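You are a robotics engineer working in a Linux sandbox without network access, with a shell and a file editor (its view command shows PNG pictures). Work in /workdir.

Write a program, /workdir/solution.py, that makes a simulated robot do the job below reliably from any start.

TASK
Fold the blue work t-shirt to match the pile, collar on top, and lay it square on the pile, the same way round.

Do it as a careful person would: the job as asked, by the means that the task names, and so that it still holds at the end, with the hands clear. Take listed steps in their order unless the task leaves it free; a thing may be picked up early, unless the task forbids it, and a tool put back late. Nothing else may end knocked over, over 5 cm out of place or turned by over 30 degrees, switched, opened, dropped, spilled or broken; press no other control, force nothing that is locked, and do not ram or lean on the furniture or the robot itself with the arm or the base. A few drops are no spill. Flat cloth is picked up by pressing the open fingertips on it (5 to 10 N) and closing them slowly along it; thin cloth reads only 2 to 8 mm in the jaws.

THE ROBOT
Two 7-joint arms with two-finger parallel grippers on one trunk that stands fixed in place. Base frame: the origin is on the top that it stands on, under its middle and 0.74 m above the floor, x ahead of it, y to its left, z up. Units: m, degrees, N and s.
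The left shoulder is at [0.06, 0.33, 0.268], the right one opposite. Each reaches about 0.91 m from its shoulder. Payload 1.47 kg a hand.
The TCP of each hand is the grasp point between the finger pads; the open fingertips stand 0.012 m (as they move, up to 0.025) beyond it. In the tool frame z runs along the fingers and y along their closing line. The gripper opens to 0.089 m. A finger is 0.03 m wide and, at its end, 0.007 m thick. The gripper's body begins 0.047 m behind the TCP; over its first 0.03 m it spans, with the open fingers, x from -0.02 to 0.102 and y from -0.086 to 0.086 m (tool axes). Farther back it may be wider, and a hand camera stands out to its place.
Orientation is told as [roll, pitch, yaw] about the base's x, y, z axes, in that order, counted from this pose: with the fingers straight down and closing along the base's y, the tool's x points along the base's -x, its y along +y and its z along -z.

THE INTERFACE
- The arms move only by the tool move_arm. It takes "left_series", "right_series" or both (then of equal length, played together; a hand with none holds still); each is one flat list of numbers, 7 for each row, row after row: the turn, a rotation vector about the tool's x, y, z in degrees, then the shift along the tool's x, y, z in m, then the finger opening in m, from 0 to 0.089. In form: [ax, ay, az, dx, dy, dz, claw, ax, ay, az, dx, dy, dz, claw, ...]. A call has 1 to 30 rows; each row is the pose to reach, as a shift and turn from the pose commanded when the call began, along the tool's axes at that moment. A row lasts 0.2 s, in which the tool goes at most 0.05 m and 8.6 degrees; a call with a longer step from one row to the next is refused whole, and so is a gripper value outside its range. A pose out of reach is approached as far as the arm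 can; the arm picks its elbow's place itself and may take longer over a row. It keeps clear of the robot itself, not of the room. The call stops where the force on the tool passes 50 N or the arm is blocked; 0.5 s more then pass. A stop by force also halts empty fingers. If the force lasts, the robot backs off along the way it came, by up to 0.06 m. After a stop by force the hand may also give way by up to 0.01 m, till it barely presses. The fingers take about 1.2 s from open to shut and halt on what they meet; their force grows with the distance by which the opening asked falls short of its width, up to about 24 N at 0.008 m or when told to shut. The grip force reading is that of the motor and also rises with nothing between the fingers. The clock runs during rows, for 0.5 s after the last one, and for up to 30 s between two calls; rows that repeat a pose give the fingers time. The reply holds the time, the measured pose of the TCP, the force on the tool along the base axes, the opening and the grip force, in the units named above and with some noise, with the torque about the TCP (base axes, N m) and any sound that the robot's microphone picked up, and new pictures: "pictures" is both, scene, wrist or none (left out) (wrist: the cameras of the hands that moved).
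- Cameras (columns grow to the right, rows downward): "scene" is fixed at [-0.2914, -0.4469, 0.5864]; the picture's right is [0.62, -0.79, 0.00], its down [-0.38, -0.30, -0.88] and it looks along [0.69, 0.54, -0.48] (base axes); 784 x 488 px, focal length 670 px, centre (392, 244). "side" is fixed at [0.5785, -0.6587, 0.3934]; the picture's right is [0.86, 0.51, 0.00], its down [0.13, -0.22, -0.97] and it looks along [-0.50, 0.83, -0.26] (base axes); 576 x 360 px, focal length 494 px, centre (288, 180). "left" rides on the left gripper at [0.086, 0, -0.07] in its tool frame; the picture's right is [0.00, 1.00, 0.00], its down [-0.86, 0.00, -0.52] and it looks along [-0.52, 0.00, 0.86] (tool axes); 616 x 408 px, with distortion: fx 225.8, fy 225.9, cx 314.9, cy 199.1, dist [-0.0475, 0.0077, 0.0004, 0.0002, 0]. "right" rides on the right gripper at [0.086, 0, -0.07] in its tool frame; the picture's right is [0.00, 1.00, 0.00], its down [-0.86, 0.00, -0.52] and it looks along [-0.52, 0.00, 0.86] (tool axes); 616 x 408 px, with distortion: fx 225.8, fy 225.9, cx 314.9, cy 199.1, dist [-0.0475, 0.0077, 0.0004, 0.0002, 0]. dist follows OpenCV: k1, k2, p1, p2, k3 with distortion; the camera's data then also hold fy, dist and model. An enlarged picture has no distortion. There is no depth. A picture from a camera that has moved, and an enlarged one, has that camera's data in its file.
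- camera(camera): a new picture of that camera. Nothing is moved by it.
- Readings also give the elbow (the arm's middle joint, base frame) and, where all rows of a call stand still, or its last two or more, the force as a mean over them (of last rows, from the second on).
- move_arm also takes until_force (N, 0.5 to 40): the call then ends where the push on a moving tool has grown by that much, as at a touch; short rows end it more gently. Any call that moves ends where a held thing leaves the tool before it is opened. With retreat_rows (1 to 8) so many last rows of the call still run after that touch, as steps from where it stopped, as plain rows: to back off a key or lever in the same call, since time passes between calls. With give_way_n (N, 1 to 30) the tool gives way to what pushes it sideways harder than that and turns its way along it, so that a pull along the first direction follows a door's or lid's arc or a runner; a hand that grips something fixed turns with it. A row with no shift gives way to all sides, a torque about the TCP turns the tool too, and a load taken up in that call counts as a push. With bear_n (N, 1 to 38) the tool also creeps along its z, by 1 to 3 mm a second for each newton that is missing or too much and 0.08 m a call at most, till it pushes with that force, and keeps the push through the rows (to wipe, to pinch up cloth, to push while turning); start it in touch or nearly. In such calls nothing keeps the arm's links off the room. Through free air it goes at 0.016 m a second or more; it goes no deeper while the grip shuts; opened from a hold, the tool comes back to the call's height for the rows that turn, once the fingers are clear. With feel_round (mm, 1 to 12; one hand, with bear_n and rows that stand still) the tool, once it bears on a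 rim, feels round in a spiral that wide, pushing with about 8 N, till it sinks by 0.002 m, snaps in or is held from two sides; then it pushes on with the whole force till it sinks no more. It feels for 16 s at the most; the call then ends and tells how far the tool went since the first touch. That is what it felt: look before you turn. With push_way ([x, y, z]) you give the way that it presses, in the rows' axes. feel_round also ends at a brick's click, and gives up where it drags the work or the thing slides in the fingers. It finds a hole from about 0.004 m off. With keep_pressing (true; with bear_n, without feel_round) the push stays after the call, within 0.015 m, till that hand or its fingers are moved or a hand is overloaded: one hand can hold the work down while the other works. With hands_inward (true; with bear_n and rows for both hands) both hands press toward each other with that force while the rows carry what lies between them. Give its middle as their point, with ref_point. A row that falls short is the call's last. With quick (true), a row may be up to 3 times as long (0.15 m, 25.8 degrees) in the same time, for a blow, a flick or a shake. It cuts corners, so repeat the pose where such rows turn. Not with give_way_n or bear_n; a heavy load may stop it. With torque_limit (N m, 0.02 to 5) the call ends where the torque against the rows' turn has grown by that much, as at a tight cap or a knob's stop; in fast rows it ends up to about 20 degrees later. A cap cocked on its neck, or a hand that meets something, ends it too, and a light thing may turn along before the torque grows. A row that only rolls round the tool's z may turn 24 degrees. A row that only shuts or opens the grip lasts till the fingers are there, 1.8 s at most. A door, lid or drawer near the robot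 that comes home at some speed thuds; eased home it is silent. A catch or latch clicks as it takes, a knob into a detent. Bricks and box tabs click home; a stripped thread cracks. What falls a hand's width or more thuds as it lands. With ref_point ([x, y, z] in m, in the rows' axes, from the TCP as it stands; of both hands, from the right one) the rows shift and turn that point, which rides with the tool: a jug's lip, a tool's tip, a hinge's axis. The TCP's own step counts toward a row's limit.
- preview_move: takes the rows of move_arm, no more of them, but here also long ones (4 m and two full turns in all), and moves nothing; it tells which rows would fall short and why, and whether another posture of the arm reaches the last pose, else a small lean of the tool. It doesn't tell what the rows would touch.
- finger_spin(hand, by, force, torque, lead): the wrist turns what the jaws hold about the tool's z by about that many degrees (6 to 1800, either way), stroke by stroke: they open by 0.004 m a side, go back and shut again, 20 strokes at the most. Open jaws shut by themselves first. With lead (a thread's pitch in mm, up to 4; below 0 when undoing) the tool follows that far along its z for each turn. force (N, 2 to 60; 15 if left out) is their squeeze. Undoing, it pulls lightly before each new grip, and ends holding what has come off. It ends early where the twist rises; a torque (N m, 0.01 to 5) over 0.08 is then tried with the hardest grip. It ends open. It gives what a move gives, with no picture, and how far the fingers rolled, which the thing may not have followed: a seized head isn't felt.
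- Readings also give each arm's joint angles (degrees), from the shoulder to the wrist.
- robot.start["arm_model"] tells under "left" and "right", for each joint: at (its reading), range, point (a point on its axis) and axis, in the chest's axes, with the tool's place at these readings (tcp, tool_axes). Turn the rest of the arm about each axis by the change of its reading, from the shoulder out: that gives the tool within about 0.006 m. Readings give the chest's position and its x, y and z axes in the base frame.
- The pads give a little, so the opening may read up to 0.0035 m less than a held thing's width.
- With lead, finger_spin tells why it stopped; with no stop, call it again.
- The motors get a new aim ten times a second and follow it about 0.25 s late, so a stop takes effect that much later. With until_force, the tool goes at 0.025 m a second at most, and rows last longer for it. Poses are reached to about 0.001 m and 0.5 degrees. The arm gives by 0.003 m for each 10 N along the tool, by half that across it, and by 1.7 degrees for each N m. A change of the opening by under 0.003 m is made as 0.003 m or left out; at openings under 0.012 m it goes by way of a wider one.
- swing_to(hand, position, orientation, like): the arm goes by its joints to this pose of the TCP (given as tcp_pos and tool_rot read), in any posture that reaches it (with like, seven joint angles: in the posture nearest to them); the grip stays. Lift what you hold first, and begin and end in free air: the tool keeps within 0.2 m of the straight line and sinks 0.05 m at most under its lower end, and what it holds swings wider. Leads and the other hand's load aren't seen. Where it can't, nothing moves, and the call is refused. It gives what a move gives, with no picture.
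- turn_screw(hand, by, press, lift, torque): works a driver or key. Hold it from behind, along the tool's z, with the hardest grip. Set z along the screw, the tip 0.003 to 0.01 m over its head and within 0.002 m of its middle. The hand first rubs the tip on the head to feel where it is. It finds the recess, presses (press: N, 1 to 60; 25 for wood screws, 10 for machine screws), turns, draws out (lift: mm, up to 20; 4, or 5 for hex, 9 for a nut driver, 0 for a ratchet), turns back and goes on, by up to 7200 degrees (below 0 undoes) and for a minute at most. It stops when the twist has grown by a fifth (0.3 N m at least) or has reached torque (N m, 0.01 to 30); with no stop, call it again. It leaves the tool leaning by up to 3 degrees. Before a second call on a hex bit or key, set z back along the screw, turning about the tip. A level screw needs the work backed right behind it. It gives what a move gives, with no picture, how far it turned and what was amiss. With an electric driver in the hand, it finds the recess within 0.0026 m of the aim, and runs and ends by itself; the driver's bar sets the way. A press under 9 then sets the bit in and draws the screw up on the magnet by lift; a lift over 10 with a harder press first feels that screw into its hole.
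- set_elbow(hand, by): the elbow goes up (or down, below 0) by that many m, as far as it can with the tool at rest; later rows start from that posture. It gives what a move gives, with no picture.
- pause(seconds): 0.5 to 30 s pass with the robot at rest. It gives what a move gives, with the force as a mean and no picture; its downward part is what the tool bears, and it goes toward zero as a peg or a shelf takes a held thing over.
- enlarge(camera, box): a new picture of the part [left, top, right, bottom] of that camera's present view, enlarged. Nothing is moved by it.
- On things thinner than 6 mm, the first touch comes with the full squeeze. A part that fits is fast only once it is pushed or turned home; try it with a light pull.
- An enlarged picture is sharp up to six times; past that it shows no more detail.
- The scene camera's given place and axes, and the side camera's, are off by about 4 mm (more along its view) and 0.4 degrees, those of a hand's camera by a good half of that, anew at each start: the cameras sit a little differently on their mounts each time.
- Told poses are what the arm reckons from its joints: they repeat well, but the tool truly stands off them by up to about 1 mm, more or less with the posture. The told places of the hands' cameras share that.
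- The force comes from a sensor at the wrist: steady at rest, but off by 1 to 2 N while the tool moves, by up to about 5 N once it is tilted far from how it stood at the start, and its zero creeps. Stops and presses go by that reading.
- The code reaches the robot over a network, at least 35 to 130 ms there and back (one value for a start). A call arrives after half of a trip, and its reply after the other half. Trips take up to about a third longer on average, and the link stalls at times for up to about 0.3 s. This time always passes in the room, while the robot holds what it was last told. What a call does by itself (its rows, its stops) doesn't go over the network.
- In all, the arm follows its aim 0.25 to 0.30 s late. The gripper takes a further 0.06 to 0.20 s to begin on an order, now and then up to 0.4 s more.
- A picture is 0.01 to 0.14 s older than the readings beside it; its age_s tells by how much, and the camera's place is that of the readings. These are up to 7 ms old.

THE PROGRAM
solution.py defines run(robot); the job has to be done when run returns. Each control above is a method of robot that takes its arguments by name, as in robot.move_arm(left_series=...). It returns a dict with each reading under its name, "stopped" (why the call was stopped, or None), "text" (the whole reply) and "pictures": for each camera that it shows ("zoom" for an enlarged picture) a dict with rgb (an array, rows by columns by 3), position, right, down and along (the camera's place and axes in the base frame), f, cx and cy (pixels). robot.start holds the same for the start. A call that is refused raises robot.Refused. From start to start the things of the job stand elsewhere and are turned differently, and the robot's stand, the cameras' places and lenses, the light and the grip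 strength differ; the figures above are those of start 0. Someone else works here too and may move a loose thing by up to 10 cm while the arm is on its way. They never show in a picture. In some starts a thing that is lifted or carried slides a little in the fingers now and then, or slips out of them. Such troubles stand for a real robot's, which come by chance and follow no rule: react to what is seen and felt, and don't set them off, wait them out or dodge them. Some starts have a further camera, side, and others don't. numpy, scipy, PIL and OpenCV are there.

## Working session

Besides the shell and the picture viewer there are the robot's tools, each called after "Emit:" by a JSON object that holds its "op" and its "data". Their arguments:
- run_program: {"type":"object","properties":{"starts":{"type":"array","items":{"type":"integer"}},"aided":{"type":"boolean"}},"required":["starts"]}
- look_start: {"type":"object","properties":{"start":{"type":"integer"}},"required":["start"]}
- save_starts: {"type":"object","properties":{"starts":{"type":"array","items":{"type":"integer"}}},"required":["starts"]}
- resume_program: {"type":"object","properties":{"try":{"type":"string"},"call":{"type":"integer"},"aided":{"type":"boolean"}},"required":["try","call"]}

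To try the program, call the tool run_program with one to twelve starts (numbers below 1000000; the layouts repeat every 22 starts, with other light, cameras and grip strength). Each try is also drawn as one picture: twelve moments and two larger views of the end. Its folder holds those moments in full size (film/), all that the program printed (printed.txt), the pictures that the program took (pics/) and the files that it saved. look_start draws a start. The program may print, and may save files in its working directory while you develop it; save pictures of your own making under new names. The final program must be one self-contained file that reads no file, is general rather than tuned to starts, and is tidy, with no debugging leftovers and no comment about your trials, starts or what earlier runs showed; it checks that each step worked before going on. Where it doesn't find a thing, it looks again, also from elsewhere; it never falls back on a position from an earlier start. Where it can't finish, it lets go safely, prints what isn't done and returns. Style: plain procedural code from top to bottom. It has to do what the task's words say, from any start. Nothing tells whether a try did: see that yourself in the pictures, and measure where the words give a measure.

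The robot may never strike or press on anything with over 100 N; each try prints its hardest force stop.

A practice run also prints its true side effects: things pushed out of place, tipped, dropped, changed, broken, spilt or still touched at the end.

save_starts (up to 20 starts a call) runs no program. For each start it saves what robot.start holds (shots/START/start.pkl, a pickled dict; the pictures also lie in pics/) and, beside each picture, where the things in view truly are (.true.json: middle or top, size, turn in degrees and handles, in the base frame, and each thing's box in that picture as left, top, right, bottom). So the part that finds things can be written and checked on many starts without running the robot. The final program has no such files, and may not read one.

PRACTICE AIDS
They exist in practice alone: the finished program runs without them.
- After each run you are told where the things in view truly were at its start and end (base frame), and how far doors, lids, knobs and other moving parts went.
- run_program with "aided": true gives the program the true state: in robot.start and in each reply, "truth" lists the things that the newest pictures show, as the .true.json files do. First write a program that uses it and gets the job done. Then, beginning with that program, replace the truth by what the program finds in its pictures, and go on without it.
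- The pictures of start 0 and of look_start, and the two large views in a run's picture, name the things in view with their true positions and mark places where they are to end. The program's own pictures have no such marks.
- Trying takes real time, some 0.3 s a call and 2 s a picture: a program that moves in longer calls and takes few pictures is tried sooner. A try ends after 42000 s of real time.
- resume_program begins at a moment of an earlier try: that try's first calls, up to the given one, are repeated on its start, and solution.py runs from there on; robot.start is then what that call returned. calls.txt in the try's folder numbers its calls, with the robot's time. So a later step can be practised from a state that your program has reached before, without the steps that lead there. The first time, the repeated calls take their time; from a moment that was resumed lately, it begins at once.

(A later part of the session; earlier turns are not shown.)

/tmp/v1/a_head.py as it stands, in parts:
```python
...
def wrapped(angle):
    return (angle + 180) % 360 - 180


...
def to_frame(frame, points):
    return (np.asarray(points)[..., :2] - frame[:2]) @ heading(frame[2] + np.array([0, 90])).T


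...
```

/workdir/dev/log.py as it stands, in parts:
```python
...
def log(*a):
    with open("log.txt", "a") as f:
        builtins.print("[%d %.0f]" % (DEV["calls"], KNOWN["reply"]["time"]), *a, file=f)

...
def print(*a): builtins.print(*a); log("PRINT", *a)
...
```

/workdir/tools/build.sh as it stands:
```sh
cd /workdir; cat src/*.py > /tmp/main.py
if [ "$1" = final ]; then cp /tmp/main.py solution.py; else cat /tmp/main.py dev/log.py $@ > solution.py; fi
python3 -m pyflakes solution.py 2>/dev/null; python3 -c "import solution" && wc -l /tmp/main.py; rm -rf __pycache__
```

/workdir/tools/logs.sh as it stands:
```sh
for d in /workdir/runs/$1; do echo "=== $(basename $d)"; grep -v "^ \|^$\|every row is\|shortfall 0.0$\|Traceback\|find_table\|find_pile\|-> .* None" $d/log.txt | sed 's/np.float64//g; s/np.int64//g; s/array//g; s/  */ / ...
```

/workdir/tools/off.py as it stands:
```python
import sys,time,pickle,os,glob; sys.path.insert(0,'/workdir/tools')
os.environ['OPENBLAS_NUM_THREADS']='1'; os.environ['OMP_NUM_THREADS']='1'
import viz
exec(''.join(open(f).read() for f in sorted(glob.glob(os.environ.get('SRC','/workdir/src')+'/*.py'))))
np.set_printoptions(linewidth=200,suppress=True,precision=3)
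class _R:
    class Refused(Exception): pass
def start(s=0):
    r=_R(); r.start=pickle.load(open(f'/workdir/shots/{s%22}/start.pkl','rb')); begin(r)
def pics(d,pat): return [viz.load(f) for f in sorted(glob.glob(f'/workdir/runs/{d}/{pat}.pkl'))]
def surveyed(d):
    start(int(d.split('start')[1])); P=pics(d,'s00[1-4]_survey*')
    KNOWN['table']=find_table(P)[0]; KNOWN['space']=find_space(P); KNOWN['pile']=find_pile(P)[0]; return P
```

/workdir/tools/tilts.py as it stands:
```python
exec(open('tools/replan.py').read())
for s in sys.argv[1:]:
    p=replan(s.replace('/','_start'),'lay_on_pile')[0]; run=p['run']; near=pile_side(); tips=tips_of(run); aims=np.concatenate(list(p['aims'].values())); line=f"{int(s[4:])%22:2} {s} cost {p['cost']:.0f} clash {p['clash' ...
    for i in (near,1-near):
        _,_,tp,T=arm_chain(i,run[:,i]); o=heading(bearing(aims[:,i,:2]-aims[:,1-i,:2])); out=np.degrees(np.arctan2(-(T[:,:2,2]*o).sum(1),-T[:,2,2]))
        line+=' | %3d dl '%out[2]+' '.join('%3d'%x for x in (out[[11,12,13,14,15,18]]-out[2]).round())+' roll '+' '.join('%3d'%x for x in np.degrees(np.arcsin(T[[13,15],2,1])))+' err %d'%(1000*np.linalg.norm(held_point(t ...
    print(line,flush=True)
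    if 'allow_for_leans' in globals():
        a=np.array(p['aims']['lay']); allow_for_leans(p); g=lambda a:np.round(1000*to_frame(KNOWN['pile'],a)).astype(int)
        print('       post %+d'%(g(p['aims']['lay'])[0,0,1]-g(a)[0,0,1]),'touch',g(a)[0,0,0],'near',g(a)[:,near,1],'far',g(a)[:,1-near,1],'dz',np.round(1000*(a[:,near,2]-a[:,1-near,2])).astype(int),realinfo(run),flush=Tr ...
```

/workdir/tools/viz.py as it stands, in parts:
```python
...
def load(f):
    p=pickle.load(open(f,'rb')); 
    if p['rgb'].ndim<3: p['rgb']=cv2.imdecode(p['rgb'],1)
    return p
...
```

```bash
cd /workdir && bash tools/build.sh; (python3 tools/tilts.py 041/230 040/208 > /tmp/t1.txt 2>&1 & python3 tools/tilts.py 038/164 039/186 > /tmp/t2.txt 2>&1; wait); cat /tmp/t1.txt /tmp/t2.txt | cut -c1-250
```

```text
1186 /tmp/main.py
10 041/230 cost 48 clash 0.0 |   8 dl   8   8   4   0  -2  -6 roll -24  -5 err 2 |  44 dl   5  -1  -7  -6  -4  -1 roll  10   0 err 2
       post +11 touch 178 near [76 76 76 76 76 74 72 71] far [-70 -70 -70 -70 -70 -73 -74 -75] dz [-12 -12 -12 -12 -12 -12 -12 -12] dq 9 hard 0.0 0.026 0.163 body 0.028 arms 0.015
10 040/208 cost 47 clash 0.0 |   8 dl   9   8   4   1  -1  -6 roll -24  -6 err 1 |  43 dl   6   0  -5  -5  -3   0 roll  10   0 err 2
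       post +10 touch 175 near [77 77 77 77 77 74 72 71] far [-70 -70 -70 -70 -70 -73 -75 -76] dz [-12 -12 -12 -12 -12 -12 -12 -12] dq 9 hard 0.0 0.025 0.171 body 0.030 arms 0.014
10 038/164 cost 55 clash 0.0 |   8 dl   9   9   4   0  -1  -6 roll -26  -6 err 2 |  45 dl   6   0  -7  -7  -5  -1 roll  11   0 err 3
       post +11 touch 180 near [76 76 76 76 76 73 72 71] far [-70 -70 -70 -70 -70 -72 -74 -75] dz [-12 -12 -12 -12 -12 -12 -12 -12] dq 10 hard 0.0 0.023 0.166 body 0.032 arms 0.015
10 039/186 cost 48 clash 0.0 |   8 dl  10  10   6   2   0  -6 roll -24  -6 err 1 |  45 dl   5  -1  -7  -8  -5  -2 roll  11   0 err 2
       post +12 touch 172 near [77 77 77 77 77 74 72 71] far [-70 -70 -70 -70 -70 -73 -75 -76] dz [-12 -12 -12 -12 -12 -12 -12 -12] dq 10 hard 0.0 0.026 0.174 body 0.023 arms 0.014
```

Emit:
{"op": "run_program", "data": {"starts": [252,274,296,318,340,362,270,292,314,264,286,308], "aided": true}}

```text
start 252: the program ran to its end; ended at 343 s after 123 calls; force stops 0; side effects: none; picture: runs/042_start252/film.png
truly, at the start (base frame, m): blue work t-shirt middle [0.273, -0.003, 0.02], its own corners (two of the hem, then the upper outer ends) [[0.187, -0.225, 0.002], [0.351, 0.211, 0.002], [0.321, 0.3, 0.016], [0.175, -0.293, 0.017]], the middle of its top edge [0.24, 0.03, 0.058], 28% lying open
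truly, at the end (base frame, m): blue work t-shirt middle [0.153, -0.578, 0.074], its own corners (two of the hem, then the upper outer ends) [[0.006, -0.652, 0.063], [0.023, -0.517, 0.068], [0.062, -0.578, 0.071], [0.07, -0.551, 0.087]], the middle of its top edge [-0.03, -0.593, 0.061], 28% lying open

start 274: the program ran to its end; ended at 340 s after 123 calls; force stops 0; side effects: none; picture: runs/042_start274/film.png
truly, at the start (base frame, m): blue work t-shirt middle [0.273, -0.003, 0.02], its own corners (two of the hem, then the upper outer ends) [[0.187, -0.225, 0.002], [0.351, 0.211, 0.002], [0.321, 0.3, 0.016], [0.175, -0.293, 0.017]], the middle of its top edge [0.24, 0.03, 0.058], 28% lying open
truly, at the end (base frame, m): blue work t-shirt middle [0.16, -0.574, 0.073], its own corners (two of the hem, then the upper outer ends) [[0.018, -0.596, 0.072], [0.017, -0.518, 0.072], [0.071, -0.605, 0.08], [0.075, -0.602, 0.068]], the middle of its top edge [-0.021, -0.568, 0.061], 28% lying open

start 296: the program ran to its end; ended at 339 s after 126 calls; force stops 0; side effects: none; picture: runs/042_start296/film.png
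truly, at the start (base frame, m): blue work t-shirt middle [0.273, -0.003, 0.02], its own corners (two of the hem, then the upper outer ends) [[0.187, -0.225, 0.002], [0.351, 0.211, 0.002], [0.321, 0.3, 0.016], [0.175, -0.293, 0.017]], the middle of its top edge [0.24, 0.03, 0.058], 28% lying open
truly, at the end (base frame, m): blue work t-shirt middle [0.156, -0.584, 0.073], its own corners (two of the hem, then the upper outer ends) [[0.005, -0.672, 0.064], [0.03, -0.537, 0.079], [0.06, -0.613, 0.081], [0.072, -0.601, 0.066]], the middle of its top edge [-0.026, -0.59, 0.061], 29% lying open

start 318: the program ran to its end; ended at 336 s after 123 calls; force stops 0; side effects: none; picture: runs/042_start318/film.png
truly, at the start (base frame, m): blue work t-shirt middle [0.273, -0.003, 0.02], its own corners (two of the hem, then the upper outer ends) [[0.187, -0.225, 0.002], [0.351, 0.211, 0.002], [0.321, 0.3, 0.016], [0.175, -0.293, 0.017]], the middle of its top edge [0.24, 0.03, 0.058], 28% lying open
truly, at the end (base frame, m): blue work t-shirt middle [0.15, -0.573, 0.073], its own corners (two of the hem, then the upper outer ends) [[-0.005, -0.647, 0.065], [0.021, -0.528, 0.074], [0.059, -0.591, 0.064], [0.074, -0.523, 0.084]], the middle of its top edge [-0.033, -0.581, 0.065], 29% lying open

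start 340: the program ran to its end; ended at 336 s after 123 calls; force stops 0; side effects: none; picture: runs/042_start340/film.png
truly, at the start (base frame, m): blue work t-shirt middle [0.273, -0.003, 0.02], its own corners (two of the hem, then the upper outer ends) [[0.187, -0.225, 0.002], [0.351, 0.211, 0.002], [0.321, 0.3, 0.016], [0.175, -0.293, 0.017]], the middle of its top edge [0.24, 0.03, 0.058], 28% lying open
truly, at the end (base frame, m): blue work t-shirt middle [0.152, -0.585, 0.074], its own corners (two of the hem, then the upper outer ends) [[0.034, -0.604, 0.08], [0.053, -0.511, 0.07], [0.05, -0.591, 0.081], [0.063, -0.566, 0.069]], the middle of its top edge [-0.036, -0.624, 0.06], 29% lying open

start 362: the program ran to its end; ended at 328 s after 123 calls; force stops 0; side effects: none; picture: runs/042_start362/film.png
truly, at the start (base frame, m): blue work t-shirt middle [0.273, -0.003, 0.02], its own corners (two of the hem, then the upper outer ends) [[0.187, -0.225, 0.002], [0.351, 0.211, 0.002], [0.321, 0.3, 0.016], [0.175, -0.293, 0.017]], the middle of its top edge [0.24, 0.03, 0.058], 28% lying open
truly, at the end (base frame, m): blue work t-shirt middle [0.163, -0.573, 0.075], its own corners (two of the hem, then the upper outer ends) [[0.034, -0.618, 0.072], [0.03, -0.483, 0.071], [0.068, -0.582, 0.083], [0.101, -0.588, 0.072]], the middle of its top edge [-0.013, -0.596, 0.06], 26% lying open

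start 270: the program ran to its end; ended at 334 s after 123 calls; force stops 0; side effects: none; picture: runs/042_start270/film.png
truly, at the start (base frame, m): blue work t-shirt middle [0.207, -0.007, 0.019], its own corners (two of the hem, then the upper outer ends) [[0.198, -0.244, 0.002], [0.221, 0.219, 0.001], [0.162, 0.295, 0.017], [0.202, -0.311, 0.015]], the middle of its top edge [0.122, 0.013, 0.03], 30% lying open
truly, at the end (base frame, m): blue work t-shirt middle [0.208, -0.574, 0.074], its own corners (two of the hem, then the upper outer ends) [[0.046, -0.67, 0.071], [0.071, -0.478, 0.07], [0.107, -0.532, 0.079], [0.15, -0.507, 0.081]], the middle of its top edge [0.032, -0.591, 0.061], 28% lying open

start 292: the program ran to its end; ended at 332 s after 123 calls; force stops 0; side effects: none; picture: runs/042_start292/film.png
truly, at the start (base frame, m): blue work t-shirt middle [0.207, -0.007, 0.019], its own corners (two of the hem, then the upper outer ends) [[0.198, -0.244, 0.002], [0.221, 0.219, 0.001], [0.162, 0.295, 0.017], [0.202, -0.311, 0.015]], the middle of its top edge [0.122, 0.013, 0.03], 30% lying open
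truly, at the end (base frame, m): blue work t-shirt middle [0.212, -0.577, 0.073], its own corners (two of the hem, then the upper outer ends) [[0.042, -0.631, 0.066], [0.065, -0.5, 0.063], [0.125, -0.548, 0.076], [0.164, -0.53, 0.087]], the middle of its top edge [0.037, -0.581, 0.061], 27% lying open

start 314: the program ran to its end; ended at 331 s after 123 calls; force stops 0; side effects: none; picture: runs/042_start314/film.png
truly, at the start (base frame, m): blue work t-shirt middle [0.207, -0.007, 0.019], its own corners (two of the hem, then the upper outer ends) [[0.198, -0.244, 0.002], [0.221, 0.219, 0.001], [0.162, 0.295, 0.017], [0.202, -0.311, 0.015]], the middle of its top edge [0.122, 0.013, 0.03], 30% lying open; folded work t-shirt middle [0.192, -0.576, 0.049], turned 84.0 degrees
truly, at the end (base frame, m): blue work t-shirt middle [0.212, -0.575, 0.073], its own corners (two of the hem, then the upper outer ends) [[0.055, -0.624, 0.073], [0.089, -0.523, 0.08], [0.11, -0.569, 0.075], [0.136, -0.558, 0.084]], the middle of its top edge [0.042, -0.581, 0.061], 27% lying open

start 264: the program ran to its end; ended at 408 s after 138 calls; force stops 0; side effects: none; picture: runs/042_start264/film.png
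truly, at the start (base frame, m): blue work t-shirt middle [0.246, -0.046, 0.019], its own corners (two of the hem, then the upper outer ends) [[0.33, -0.265, 0.002], [0.164, 0.165, 0.001], [0.09, 0.211, 0.021], [0.361, -0.33, 0.013]], the middle of its top edge [0.156, -0.067, 0.015], 30% lying open
truly, at the end (base frame, m): blue work t-shirt middle [0.202, -0.596, 0.074], its own corners (two of the hem, then the upper outer ends) [[0.064, -0.692, 0.061], [0.097, -0.542, 0.071], [0.108, -0.552, 0.078], [0.121, -0.578, 0.082]], the middle of its top edge [0.019, -0.61, 0.061], 28% lying open

start 286: the program ran to its end; ended at 363 s after 129 calls; force stops 0; side effects: none; picture: runs/042_start286/film.png
truly, at the start (base frame, m): blue work t-shirt middle [0.246, -0.046, 0.019], its own corners (two of the hem, then the upper outer ends) [[0.33, -0.265, 0.002], [0.164, 0.165, 0.001], [0.09, 0.211, 0.021], [0.361, -0.33, 0.013]], the middle of its top edge [0.156, -0.067, 0.015], 30% lying open
truly, at the end (base frame, m): blue work t-shirt middle [0.201, -0.59, 0.075], its own corners (two of the hem, then the upper outer ends) [[0.045, -0.674, 0.068], [0.088, -0.54, 0.076], [0.115, -0.544, 0.078], [0.108, -0.56, 0.089]], the middle of its top edge [0.024, -0.596, 0.06], 28% lying open

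start 308: the program ran to its end; ended at 339 s after 123 calls; force stops 0; side effects: none; picture: runs/042_start308/film.png
truly, at the start (base frame, m): blue work t-shirt middle [0.246, -0.046, 0.019], its own corners (two of the hem, then the upper outer ends) [[0.33, -0.265, 0.002], [0.164, 0.165, 0.001], [0.09, 0.211, 0.021], [0.361, -0.33, 0.013]], the middle of its top edge [0.156, -0.067, 0.015], 30% lying open; folded work t-shirt middle [0.187, -0.591, 0.049], turned 88.0 degrees; folded work t-shirt middle [0.176, -0.583, 0.029], turned 89.0 degrees
truly, at the end (base frame, m): blue work t-shirt middle [0.207, -0.587, 0.072], its own corners (two of the hem, then the upper outer ends) [[0.052, -0.64, 0.067], [0.061, -0.551, 0.069], [0.117, -0.602, 0.072], [0.143, -0.53, 0.075]], the middle of its top edge [0.036, -0.605, 0.061], 27% lying open
```

```bash
cd /workdir; cp -r src src_042; bash tools/logs.sh '042*' xxxx | grep -E 'start|!!.*short|PRINT|STOP' | cut -c1-200 | grep -B1 -E '!!|PRINT|STOP'; python3 tools/packs.py '042*' 440 1 1; python3 tools/edges.py '042*' 2>&1 | cut -c1-220;  python3 tools/stages.py '042*' | cut -c1-220
```

```text
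=== 042_start264
[94 286] !! preview_move right hand would fall short row 9 (row 9: the arm would meet the robot's body; short by .023 m and 13.0 degrees; another posture of the arm reaches the last pose)
[99 300] !! preview_move right hand would fall short row 9 (row 9: the arm would meet the robot's body; short by .035 m and 19.0 degrees; another posture of the arm reaches the last pose)
[104 311] !! preview_move right hand would fall short row 9 (row 9: the arm would meet the robot's body; short by .02 m and 8.0 degrees; another posture of the arm reaches the last pose)
--
=== 042_start286
[94 286] !! preview_move right hand would fall short row 9 (row 9: the arm would meet the robot's body; short by .025 m and 13.0 degrees; another posture of the arm reaches the last pose)
A0  042/264 sh  155 -133 mid  155 -136 back  143 -139 len  185 -187 w [8.  6.5] out [13 39] [17 57] [ 5 43] [ 0 56] N [167  30] C [-15   7] y [154, -111, 128, -133] top 0.104
A0  042/286 sh  150 -134 mid  143 -140 back  130 -146 len  180 -184 w [7.3 7.6] out [13 41] [16 71] [ 8 46] [ 3 59] N [163  10] C [-13  -4] y [146, -127, 118, -143] top 0.1
A0  042/308 sh  148 -139 mid  142 -142 back  131 -147 len  176 -191 w [6.8 7.2] out [12 43] [14 62] [ 7 46] [ 3 57] N [154  22] C [-16  -5] y [144, -129, 115, -142] top 0.096
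A10 042/252 sh  152 -136 mid  150 -137 back  143 -132 len  185 -181 w [7.6 7.3] out [ 9 43] [19 57] [10 42] [ 2 44] N [175  19] C [-9  6] y [147, -115, 138, -127] top 0.098
A10 042/274 sh  136 -154 mid  137 -142 back  141 -135 len  181 -189 w [7.3 6.7] out [ 9 45] [18 57] [10 41] [ 2 44] N [166  -3] C [-15   5] y [128, -156, 143, -126] top 0.098
A10 042/296 sh  169 -134 mid  163 -134 back  146 -140 len  189 -186 w [7.7 7.7] out [11 44] [17 55] [10 41] [ 3 44] N [168  20] C [-14  16] y [170, -109, 134, -126] top 0.099
A10 042/318 sh  142 -153 mid  141 -148 back  139 -138 len  192 -181 w [7. 7.] out [ 9 45] [18 56] [10 41] [ 3 44] N [171   9] C [-12   2] y [138, -151, 138, -124] top 0.097
A10 042/340 sh  155 -136 mid  152 -135 back  144 -131 len  187 -180 w [6.9 7.1] out [ 9 43] [18 60] [11 42] [ 2 43] N [177  52] C [-11  14] y [150, -137, 138, -120] top 0.102
A10 042/362 sh  135 -133 mid  135 -138 back  136 -138 len  180 -185 w [7.7 6.7] out [ 9 45] [16 56] [10 42] [ 3 44] N [158  25] C [-19   4] y [126, -125, 135, -126] top 0.106
A6  042/270 sh  147 -152 mid  138 -147 back  130 -144 len  182 -191 w [7.1 6.9] out [10 46] [20 54] [ 9 44] [ 3 59] N [161  31] C [-12  -4] y [142, -134, 118, -137] top 0.101
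A6  042/292 sh  154 -137 mid  146 -138 back  132 -148 len  180 -190 w [6.4 6.4] out [11 45] [21 55] [10 44] [ 3 59] N [157  19] C [-17  -3] y [153, -121, 120, -137] top 0.099
A6  042/314 sh  147 -147 mid  143 -149 back  131 -150 len  176 -189 w [7.  7.4] out [10 46] [21 53] [ 8 42] [ 3 58] N [152  23] C [-16  -1] y [134, -133, 119, -138] top 0.097
A0  042/264 | h  61 -49 dz -10 dl   4  18 N  33 C  10 y 129 -116 | h  71 -60 dz  -9 dl  -8   4 N  33 C   8 y 137 -126 | h  61 -69 dz  -8 dl -13  17 N  30 C   7 y 154 -133
A0  042/286 | h  57 -44 dz  -8 dl   3  30 N  16 C   8 y 126 -110 | h  65 -57 dz  -9 dl  -5   5 N  10 C  -1 y 132 -124 | h  47 -73 dz  -8 dl -10  18 N  10 C  -4 y 146 -143
A0  042/308 | h  57 -44 dz -10 dl   2  19 N  20 C   2 y 126 -117 | h  68 -54 dz  -9 dl  -5   3 N  10 C   0 y 128 -123 | h  50 -72 dz  -8 dl  -9  14 N  22 C  -5 y 144 -142
A10 042/252 | h  63 -48 dz  -9 dl  10  14 N   5 C   3 y 129 -111 | h  81 -50 dz -11 dl   1  -1 N  11 C  11 y 141 -109 | h  69 -61 dz  -9 dl  -7   1 N  19 C   6 y 147 -127
A10 042/274 | h  63 -49 dz -13 dl   9  12 N -11 C   5 y 136 -117 | h  83 -48 dz -11 dl   1  -4 N  -2 C  11 y 150 -128 | h  70 -63 dz -10 dl  -7  -1 N  -3 C   5 y 143 -156
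A10 042/296 | h  63 -49 dz -11 dl   6  11 N   1 C  15 y 128 -117 | h  84 -49 dz -10 dl  -1  -3 N  20 C  25 y 155 -115 | h  70 -65 dz  -9 dl  -8   0 N  20 C  16 y 170 -126
A10 042/318 | h  62 -51 dz  -7 dl   9  11 N  12 C   2 y 130 -116 | h  84 -49 dz  -9 dl   1  -4 N  26 C  12 y 145 -113 | h  69 -64 dz -10 dl  -6  -1 N   9 C   2 y 138 -151
A10 042/340 | h  63 -49 dz -12 dl   9  17 N  17 C   7 y 130 -119 | h  83 -49 dz -11 dl   2  -1 N  46 C  18 y 143 -127 | h  69 -63 dz  -9 dl  -7   0 N  52 C  14 y 150 -137
A10 042/362 | h  61 -51 dz -10 dl   7  11 N  11 C   1 y 126 -108 | h  84 -48 dz -10 dl   1  -3 N   7 C  10 y 142 -105 | h  69 -63 dz  -9 dl  -6  -1 N  25 C   4 y 135 -126
A6  042/270 | h  55 -43 dz -10 dl  10   8 N   5 C  -5 y 124 -117 | h  75 -44 dz  -7 dl  -1  -2 N  20 C   1 y 130 -123 | h  53 -68 dz  -6 dl  -7  13 N  31 C  -4 y 142 -137
A6  042/292 | h  56 -42 dz  -8 dl  10  10 N   1 C  -1 y 132 -123 | h  71 -46 dz  -9 dl  -1  -1 N  12 C   1 y 138 -122 | h  50 -69 dz  -7 dl  -8  14 N  19 C  -3 y 153 -137
A6  042/314 | h  56 -46 dz  -9 dl  11   7 N  16 C  -6 y 129 -117 | h  74 -48 dz -11 dl  -2  -4 N  10 C  -1 y 130 -129 | h  56 -65 dz  -8 dl  -7  12 N  23 C  -1 y 134 -138
```

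View /workdir/view/a.jpg

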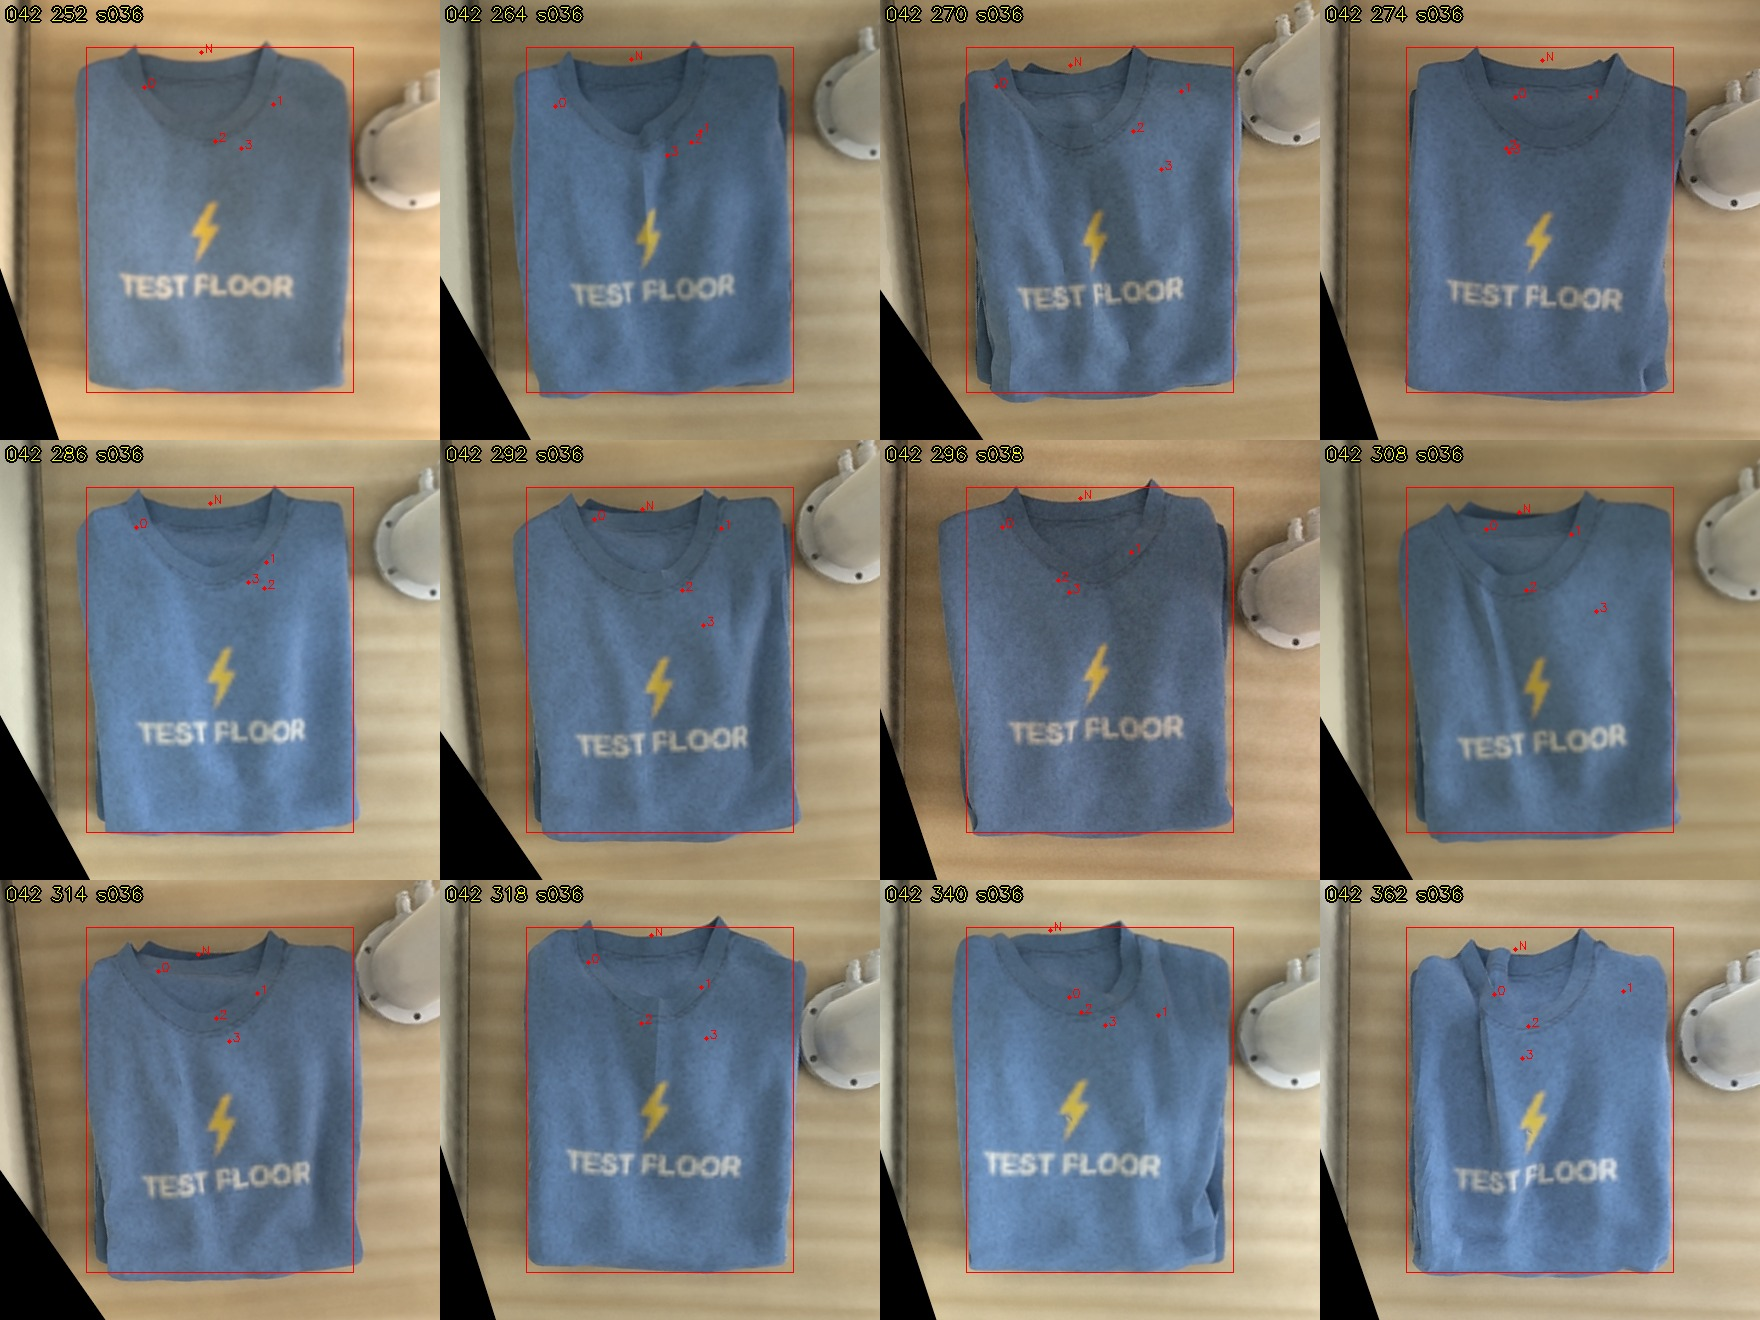

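```bash
cd /workdir && cat > tools/posts.py <<'E'
exec(open('/workdir/tools/off.py').read())
num=lambda s:np.array(re.findall(r'-?\d+\.?\d*',s),float)
KIND={**{k:'A' for k in (0,6,10)},**{k:'B' for k in (1,5,9,11,12,18,19,21)},15:'b',16:'b',**{k:'C' for k in (2,7,17)},**{k:'D' for k in (3,4,8,13,14,20)}}
out={}
for d in sorted(sum([glob.glob('runs/'+a) for a in sys.argv[1].split(',')],[])):
    T=open(d+'/log.txt').read(); s=int(d.split('start')[1])
    post=num(re.findall(r' post (.*)',T)[-1])[1] if ' post ' in T else 0
    P=[pickle.load(open(f,'rb')) for f in sorted(glob.glob(d+'/s*check_pile*'))]; F=P[0]['known']['pile']; t=[t for p in P for t in p['truth'] or [] if t['name'].startswith('blue')][0]
    g=lambda q:to_frame(F,np.array(q))*1000; C=sorted(map(g,t['corners']),key=lambda c:(c[0]<0,-c[1]))
    L=num(re.findall(r'find_print (.*)',T)[-1]); 
    out.setdefault(KIND[s%22]+str(s%22) if KIND[s%22]!='D' else 'D',[]).append([s,post,g(t['neck'])[1],(C[0][1]+C[1][1])/2,C[0][1]-C[1][1],(C[2][1]+C[3][1])/2,g(L)[1],wrapped(L[2]-F[2]),g(t['neck'])[0],(C[2][0]+C[3][0])/2])
print('     post neck shoulders width back letters turn neck_x back_x')
for k in sorted(out):
    A=np.array(out[k]); print(k,len(A),A[:,1:].mean(0).round().astype(int),'sd',A[:,2:5].std(0).round().astype(int),'posts',A[:,1].round().astype(int),'sh',A[:,3].round().astype(int))
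E
python3 tools/posts.py '041*,042*'; python3 tools/posts.py '040*'; python3 tools/posts.py '038*,039*'
```

```text
     post neck shoulders width back letters turn neck_x back_x
A0 4 [   0   14    8  274   -9    0    3  163 -169] sd [13 10  8] posts [ 3 -1 -2  1] sh [-7 21  9  7]
A10 7 [  11   18    8  270    5   10    9  167 -168] sd [16 15 19] posts [12 10 12 11 11 11 12] sh [ 22  16 -14  31  -7   6   1]
A6 4 [   8   22    9  280   -9    0    4  160 -169] sd [ 6  7 14] posts [6 9 7 8] sh [17  4 16  0]
B5 1 [  -5   -8  -24  258    8   -5   -1  154 -174] sd [0 0 0] posts [-5] sh [-24]
C17 1 [  -6  -17  -10  268    1    4   -3  164 -167] sd [0 0 0] posts [-6] sh [-10]
C7 1 [  -4  -17   -4  280   -1  -14   -3  168 -162] sd [0 0 0] posts [-4] sh [-4]
D 6 [   5    1   -6  265   -1   -1   -1  168 -165] sd [ 7 11  5] posts [ 3 10  4  5  3  4] sh [-25   2   8  -3  -1 -16]
     post neck shoulders width back letters turn neck_x back_x
A0 2 [   1   17    6  302   12    8    1  177 -168] sd [ 6 16  8] posts [2 0] sh [ 22 -10]
A10 1 [  12   28    6  240    2  -14    3  162 -174] sd [0 0 0] posts [12] sh [6]
A6 2 [   7   21    2  298    7   12    1  167 -167] sd [ 0 10 22] posts [9 5] sh [13 -8]
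B19 1 [  -7   18   18  261   -1    6   -1  166 -169] sd [0 0 0] posts [-7] sh [18]
B21 1 [   0   -5  -12  279    0  -10   -2  169 -164] sd [0 0 0] posts [0] sh [-12]
B5 1 [ -12    7   -5  320    0    6    0  176 -173] sd [0 0 0] posts [-12] sh [-5]
C17 1 [  -6    2  -19  299   -1   -4    0  177 -167] sd [0 0 0] posts [-6] sh [-19]
C7 1 [  -4  -12   -9  297    3   -5   -1  171 -155] sd [0 0 0] posts [-4] sh [-9]
D 1 [   5   14  -10  256  -11   -3    4  172 -170] sd [0 0 0] posts [5] sh [-10]
b16 1 [   0    4   12  277   -6   -8    0  173 -174] sd [0 0 0] posts [0] sh [12]
     post neck shoulders width back letters turn neck_x back_x
A0 2 [   0  -12  -20  291    0   -7   -4  165 -170] sd [10  2 12] posts [0 0] sh [-18 -21]
A10 2 [   0    8   -5  283    2    2    1  165 -173] sd [28  8 14] posts [0 0] sh [  3 -13]
A6 2 [   0   -8  -15  299    6    3   -2  171 -167] sd [ 4  4 10] posts [0 0] sh [-11 -19]
B11 1 [   0    7  -15  255    1   -2    0  166 -170] sd [0 0 0] posts [0] sh [-15]
B12 1 [   0    0    6  285   -2   -3   -3  155 -176] sd [0 0 0] posts [0] sh [6]
B19 1 [   0    9   15  271    0   -1    0  175 -176] sd [0 0 0] posts [0] sh [15]
B21 2 [   0  -28  -19  293    1  -12   -4  159 -168] sd [6 3 6] posts [0 0] sh [-17 -22]
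B5 2 [   0   -1  -13  264   -2   -3   -1  160 -172] sd [5 0 6] posts [0 0] sh [-13 -13]
B9 1 [   0  -18   -3  292    2   -9   -7  166 -176] sd [0 0 0] posts [0] sh [-3]
C17 3 [   0  -14  -10  288  -10   -3    0  178 -166] sd [6 4 9] posts [0 0 0] sh [ -4 -13 -13]
C2 1 [   0    0    9  277  -10   -5    1  176 -158] sd [0 0 0] posts [0] sh [9]
C7 1 [   0  -11  -22  251    0   -1   -2  171 -156] sd [0 0 0] posts [0] sh [-22]
D 3 [   0    6   -6  260   -4    0   -1  163 -168] sd [ 4  8 10] posts [0 0 0] sh [-17  -5   3]
b15 1 [   0    2    5  295   -2    0   -5  155 -171] sd [0 0 0] posts [0] sh [5]
b16 1 [   0    5  -14  286    4    7   -2  161 -168] sd [0 0 0] posts [0] sh [-14]
```

```bash
cd /workdir && for d in 042_start264 042_start286 041_start242; do sed -n '/== lay_on_pile/,/== check/p' runs/$d/log.txt | grep -E 'plans|preview|  at ' | sed -E 's/ err .* q / q /' | cut -c1-200; echo; done; grep -n "def room_gap" -B12 -A10 tools/plantest.py | cut -c1-250
```

```text
[81 228]  at [0.383 0.239 0.528] [ 0.381 -0.241  0.524] q [ 71.7  -6.1 -47.6  63.   -6.3 127.   -3.9] [   6.4  -11.9    6.8   73.6    1.7  118.1 -107.4]
[84 238]  at [0.381 0.24  0.525] [ 0.2   -0.614  0.491] q [ 12.8 -16.9   2.6  79.7  -0.4 112.3  15.2] [-60.6 -25.7  -1.8  94.2  -1.1 105.2   1.1]
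[86 243]  at [0.381 0.24  0.525] [ 0.38  -0.24   0.525] q [  9.7 -10.4   5.1  71.8   0.4 119.8  38. ] [-35.1 -16.1  35.7  73.3  10.4 119.2  -0.4]
[90 246]  plans 2 35.4s [42, 81, 87, 172] price 0 -2.8089965210931496 [ 0.341 -0.528  0.334 -0.664]
[93 286]  at [ 0.407 -0.146  0.141] [ 0.295 -0.145  0.126] q [  29.3   67.1   30.4   35.3    9.7  108.8 -131.3] [  6.8 -47.2  42.2 164.9  28.6  46.7  22.3]
[94 286]   !! preview_move right hand would fall short row 9 (row 9: the arm would meet the robot's body; short by 0.023 m and 13.0 degrees; another posture of the arm reaches the last pose)
[95 292]  at [0.379 0.239 0.524] [ 0.38  -0.24   0.525] q [  -4.   -12.1   14.9   73.3    3.6  118.7 -129.2] [-11.6 -13.2  20.   73.9   5.2 118.2  18.9]
[98 300]  at [ 0.428 -0.122  0.121] [ 0.295 -0.162  0.146] q [  49.1   32.2    9.4   86.4  -19.4   70.2 -137. ] [ 11.8 -52.1   9.  172.9  41.7  49.9   7.8]
[99 300]   !! preview_move right hand would fall short row 9 (row 9: the arm would meet the robot's body; short by 0.035 m and 19.0 degrees; another posture of the arm reaches the last pose)
[100 304]  at [0.378 0.242 0.524] [ 0.38  -0.238  0.525] q [   8.1  -11.5    5.6   73.1    1.2  119.2 -164.4] [  7.1 -12.2   6.7  73.9   1.5 118.    8. ]
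[103 311]  at [ 0.417 -0.14   0.14 ] [ 0.289 -0.146  0.132] q [  53.    33.1  -13.3   84.    31.5   75.2 -153.6] [ 14.1 -31.2  14.2 157.7  25.8  56.2  15.5]
[104 311]   !! preview_move right hand would fall short row 9 (row 9: the arm would meet the robot's body; short by 0.02 m and 8.0 degrees; another posture of the arm reaches the last pose)
[104 311]  plans 2 35.9s [36, 43, 45, 57] price 0 -2.8089965210931496 [ 0.341 -0.521  0.334 -0.664]
[105 345]  at [0.382 0.238 0.529] [ 0.38  -0.24   0.525] q [  37.4   -5.5  -17.8   64.6   -3.   125.3 -166.1] [  6.6 -12.    6.8  73.5   1.7 118.1  14.6]
[108 352]  at [ 0.416 -0.145  0.137] [ 0.295 -0.143  0.126] q [  31.2   66.9   28.1   33.6    7.8  108.6 -131.4] [ 11.3 -46.6  39.8 166.3  23.8  43.7  27.3]
[109 352]   !! preview_move every row is in reach 
[112 355]  at [ 0.416 -0.146  0.016] [ 0.294 -0.143  0.011] q [  33.4   74.9   25.1   36.5    3.5   99.  -133.8] [  2.3 -14.3  46.7 172.2   4.6   9.1  44.7]
[114 363]  at [ 0.413 -0.146  0.203] [ 0.293 -0.149  0.197] q [  25.1   63.5   34.4   35.9   14.   110.  -130.5] [ 14.4 -41.2  33.5 150.3   3.   64.7  35.8]
[115 369]  at [ 0.004 -0.531  0.425] [-0.002 -0.64   0.415] q [ 86.3  50.3  14.   37.6   2.8  36.6 -16.5] [  42.2  -70.6  -37.8   82.9  -50.6  163.5 -115.9]
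[119 376]  at [ 0.114 -0.525  0.279] [ 0.107 -0.656  0.27 ] q [ 78.7  56.4  13.2  40.2   2.7  42.7 -19.7] [  42.4  -86.9  -46.2  116.3  -59.8  142.9 -104. ]
[122 380]  at [ 0.34  -0.527  0.094] [ 0.334 -0.657  0.086] q [ 62.4  81.   25.7  35.4   7.3  14.3 -43.9] [ 57.3 -96.8 -72.7 126.6 -85.2 110.9 -83.9]
[124 383]  at [ 0.341 -0.534  0.19 ] [ 0.335 -0.664  0.188] q [ 61.6  73.7  26.2  35.1   7.2  20.  -43. ] [ 57.7 -93.5 -59.3 122.4 -76.5 113.2 -84.8]

[81 227]  at [0.382 0.238 0.529] [ 0.381 -0.24   0.524] q [ 75.1  -6.3 -49.8  62.8  -7.3 127.2  -6.1] [   8.2  -11.8    5.7   73.6    1.2  118.1 -111.6]
[84 238]  at [0.381 0.241 0.525] [ 0.199 -0.615  0.49 ] q [ 12.5 -16.8   2.7  79.6  -0.2 112.5  14.9] [-62.2 -25.7  -1.1  94.4  -0.6 104.9   0.4]
[86 244]  at [0.38  0.24  0.526] [ 0.381 -0.24   0.525] q [  9.4 -10.8   5.4  72.    0.3 119.4  37.2] [-36.9 -16.1  36.9  73.1  11.1 119.4  -1.2]
[90 247]  plans 2 42.6s [49, 56, 62, 137] price 0 -2.6897100710135646 [ 0.341 -0.533  0.334 -0.668]
[93 286]  at [ 0.414 -0.152  0.141] [ 0.301 -0.151  0.125] q [  28.5   66.8   31.4   36.1    9.3  106.6 -130.3] [  9.9 -47.1  38.6 167.3  25.8  43.   22.7]
[94 286]   !! preview_move right hand would fall short row 9 (row 9: the arm would meet the robot's body; short by 0.025 m and 13.0 degrees; another posture of the arm reaches the last pose)
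[95 292]  at [0.383 0.24  0.525] [ 0.38  -0.239  0.525] q [  -4.3  -11.3   15.1   72.4    3.3  118.8 -126.9] [ -7.  -12.9  17.   73.9   4.1 118.   19.7]
[98 301]  at [ 0.418 -0.15   0.141] [ 0.302 -0.154  0.127] q [  48.1   40.9   -1.    68.3   14.1   83.8 -126.5] [ 13.6 -46.3  44.5 167.    9.   41.4  29.9]
[99 301]   !! preview_move every row is in reach 
[102 304]  at [ 0.414 -0.151  0.019] [ 0.299 -0.152  0.011] q [  38.7   74.4    7.6   34.7   21.1  101.  -137.1] [ 37.2 -10.4  -3.8 170.6 -42.5  11.5  73.8]
[104 312]  at [ 0.412 -0.153  0.203] [ 0.3   -0.157  0.196] q [  31.6   61.2   15.5   35.    28.1  111.3 -131.8] [ 50.9 -34.4   3.8 151.4 -23.9  67.6  56.8]
[105 320]  at [-0.022 -0.54   0.424] [-0.028 -0.64   0.416] q [ 83.7  49.3  17.6  46.3  44.3  26.  -62.8] [  25.3  -57.5  -47.9   90.   -54.1  153.1 -149.9]
[109 328]  at [ 0.099 -0.532  0.28 ] [ 0.092 -0.654  0.271] q [ 83.5  57.9   0.1  37.9  26.3  43.2 -36.4] [  30.7  -63.8  -58.6  115.7  -52.5  130.4 -122.7]
[112 333]  at [ 0.339 -0.528  0.094] [ 0.336 -0.648  0.086] q [ 68.1  79.4  12.   35.5  39.2  12.4 -63.1] [ 49.8 -75.2 -81.4 128.4 -70.5  87.5 -88.6]
[114 336]  at [ 0.34  -0.542  0.192] [ 0.337 -0.667  0.186] q [ 68.1  73.2  12.4  35.4  38.5  13.  -62.3] [ 47.2 -72.  -68.9 123.4 -63.6  92.2 -91.1]

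[81 232]  at [0.38  0.241 0.525] [ 0.38  -0.24   0.525] q [ 10.7 -10.6   4.1  71.9   0.4 119.8 -46.7] [   7.4  -12.     6.4   73.6    1.3  118.2 -104.6]
[84 243]  at [0.38  0.24  0.525] [ 0.2   -0.614  0.489] q [ 11.4 -17.1   3.8  80.   -0.3 112.1  15.1] [-61.3 -25.7  -1.6  94.5  -0.6 104.9   0.5]
[86 248]  at [0.381 0.24  0.526] [ 0.381 -0.24   0.526] q [  8.  -10.6   6.3  71.8   0.7 119.5  41.8] [-36.  -15.6  36.6  72.6  10.5 119.7  -0.5]
[90 252]  plans 2 40.0s [40, 45, 180, 305] price 0 -2.731378820787654 [ 0.34  -0.527  0.333 -0.663]
[93 291]  at [ 0.401 -0.157  0.142] [ 0.288 -0.154  0.126] q [  30.2   67.5   30.3   34.8   10.8  108.3 -129.4] [ 10.1 -46.9  36.5 165.7  25.2  48.5  22. ]
[94 291]   !! preview_move right hand would fall short row 9 (row 9: the arm would meet the robot's body; short by 0.021 m and 12.0 degrees; another posture of the arm reaches the last pose)
[95 296]  at [0.38  0.242 0.524] [ 0.379 -0.241  0.525] q [  -4.4  -12.3   14.9   73.5    3.5  118.6 -128.9] [ -7.4 -13.2  16.8  74.2   4.3 118.   18.8]
[97 303]  at [ 0.407 -0.156  0.15 ] [ 0.281 -0.154  0.12 ] q [  35.    38.6   10.1   75.6   24.7   80.1 -140.5] [  8.3 -42.9  34.7 163.6  26.   51.7  22.1]
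[98 303]   !! preview_move every row is in reach 
[101 306]  at [ 0.399 -0.156  0.018] [ 0.286 -0.157  0.011] q [  38.    73.8   11.6   37.1   18.9  100.2 -135.8] [  6.  -16.8  44.6 173.7  15.7  11.7  34.4]
[103 313]  at [ 0.399 -0.156  0.205] [ 0.283 -0.157  0.197] q [  32.3   59.5   18.8   36.9   23.1  110.7 -133.3] [ 14.3 -42.6  14.2 153.4  19.4  67.7  19.2]
[104 319]  at [-0.026 -0.532  0.424] [-0.03  -0.633  0.415] q [ 81.5  45.7  22.2  53.9  44.9  20.3 -66.4] [  36.5  -68.1  -40.    87.3  -54.1  164.4 -132.1]
[108 327]  at [ 0.098 -0.531  0.28 ] [ 0.092 -0.652  0.271] q [ 83.2  58.    1.2  37.4  24.3  43.8 -35.7] [  37.8  -77.8  -52.7  114.5  -56.   140.  -114.7]
[111 332]  at [ 0.339 -0.526  0.093] [ 0.334 -0.65   0.086] q [ 68.1  78.3  10.9  36.9  37.   13.5 -59.7] [ 53.5 -91.6 -75.5 127.  -79.5 102.8 -85.5]
[113 334]  at [ 0.34  -0.538  0.192] [ 0.335 -0.661  0.188] q [ 67.7  72.   11.2  36.3  36.8  15.9 -59. ] [ 53.5 -87.7 -62.5 123.3 -72.2 106.2 -86.2]

2-TR=pickle.load(open('dev/truth.pkl','rb')); start(0)
3-TA=dict(A=(.138,-.187,90),B=(.303,-.173,135),b=(.236,-.17,135),C=(.26,.185,90),D=(.238,.11,90))
4-LAY={0:('A',.188,-.59,87),6:('A',.192,-.576,84),10:('A',.142,-.569,91),1:('B',.596,-.427,127),5:('B',.547,-.457,142),9:('B',.641,-.33,134),11:('B',.582,-.392,129),12:('B',.559,-.438,128),15:('b',.558,-.352,140),16:('b',.528,-.394,124),18:('B',.578,
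5-2:('C',.234,.57,-94),7:('C',.22,.58,-90),17:('C',.26,.58,-87),3:('D',.36,-.25,96),4:('D',.36,-.254,90),8:('D',.35,-.26,99),13:('D',.36,-.25,83),14:('D',.36,-.23,87),20:('D',.35,-.24,98)}
6-def setup(s):
7-    k,x,y,a=LAY[s]; KNOWN['table']=np.array(TA[k],float); KNOWN['pile']=np.array([x,y,wrapped(a+90)],float)
8-    KNOWN['space']=find_space(pics('015_start%d'%dict(A=0,B=5,b=16,C=2,D=3)[k],'s00[1-4]_*'))
9-NAMES=sum([[h+n for n in ['tip']*3+['level']+['twist']*2+['lean']*3+['lim%d'%i for i in range(1,8)]+['reg']*2+['low%d'%i for i in range(23)]+['edge%d'%i for i in range(4,23)]+['stand%d'%i for i in range(4,23)]+['self%d'%i for i in range(11,23)]] fo
10-def balls_of(i,q):
11-    pl,tu,_,_=arm_chain(i,q); return pl[:,RIDES_ON]+np.einsum('nbij,bj->nbi',tu[:,RIDES_ON],KNOWN['arms'][i]['balls'])
12-def fine(run): return np.concatenate([run[:-1]+t*np.diff(run,axis=0) for t in (0,.25,.5,.75,1)])
13-def gap(a,ra,b,rb): return (np.linalg.norm(a[:,:,None]-b[:,None],axis=-1)-ra[:,None]-rb).min()
14:def room_gap(run):
15-    T=KNOWN['table']; p=to_frame(T,KNOWN['pile'][:2]); su=np.sign(p[0]); sv=np.sign(heading(KNOWN['pile'][2])@heading(T[2]+90))
16-    r=RADII; w=[];c=[]; BB=[]; st=[]
17-    for i in (0,1):
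18-        b3=balls_of(i,fine(run)[:,i]); BB.append(b3); b=to_frame(T,b3)*[su,sv]; st+=[gap(b3[:,4:],r[4:],STAND_BALLS[None,:,:3],STAND_BALLS[:,3]),gap(b3[:,11:],r[11:],b3[:,:5],r[:5])]
19-        w.append((.62-b[...,0]-r).min()); c.append((np.hypot(np.maximum(b[...,0]+.4,0),np.maximum(.38-b[...,1],0))-r).min())
20-    return round(min(w),3),round(min(c),3),'body',round(min(st),3),'arms',round(gap(BB[0],r,BB[1],r),3)
21-def real(run):
22-    out=[run[0].copy()]
23-    for a,b in zip(run,run[1:]):
24-        Q=np.repeat(out[-1][None],4,0)
```

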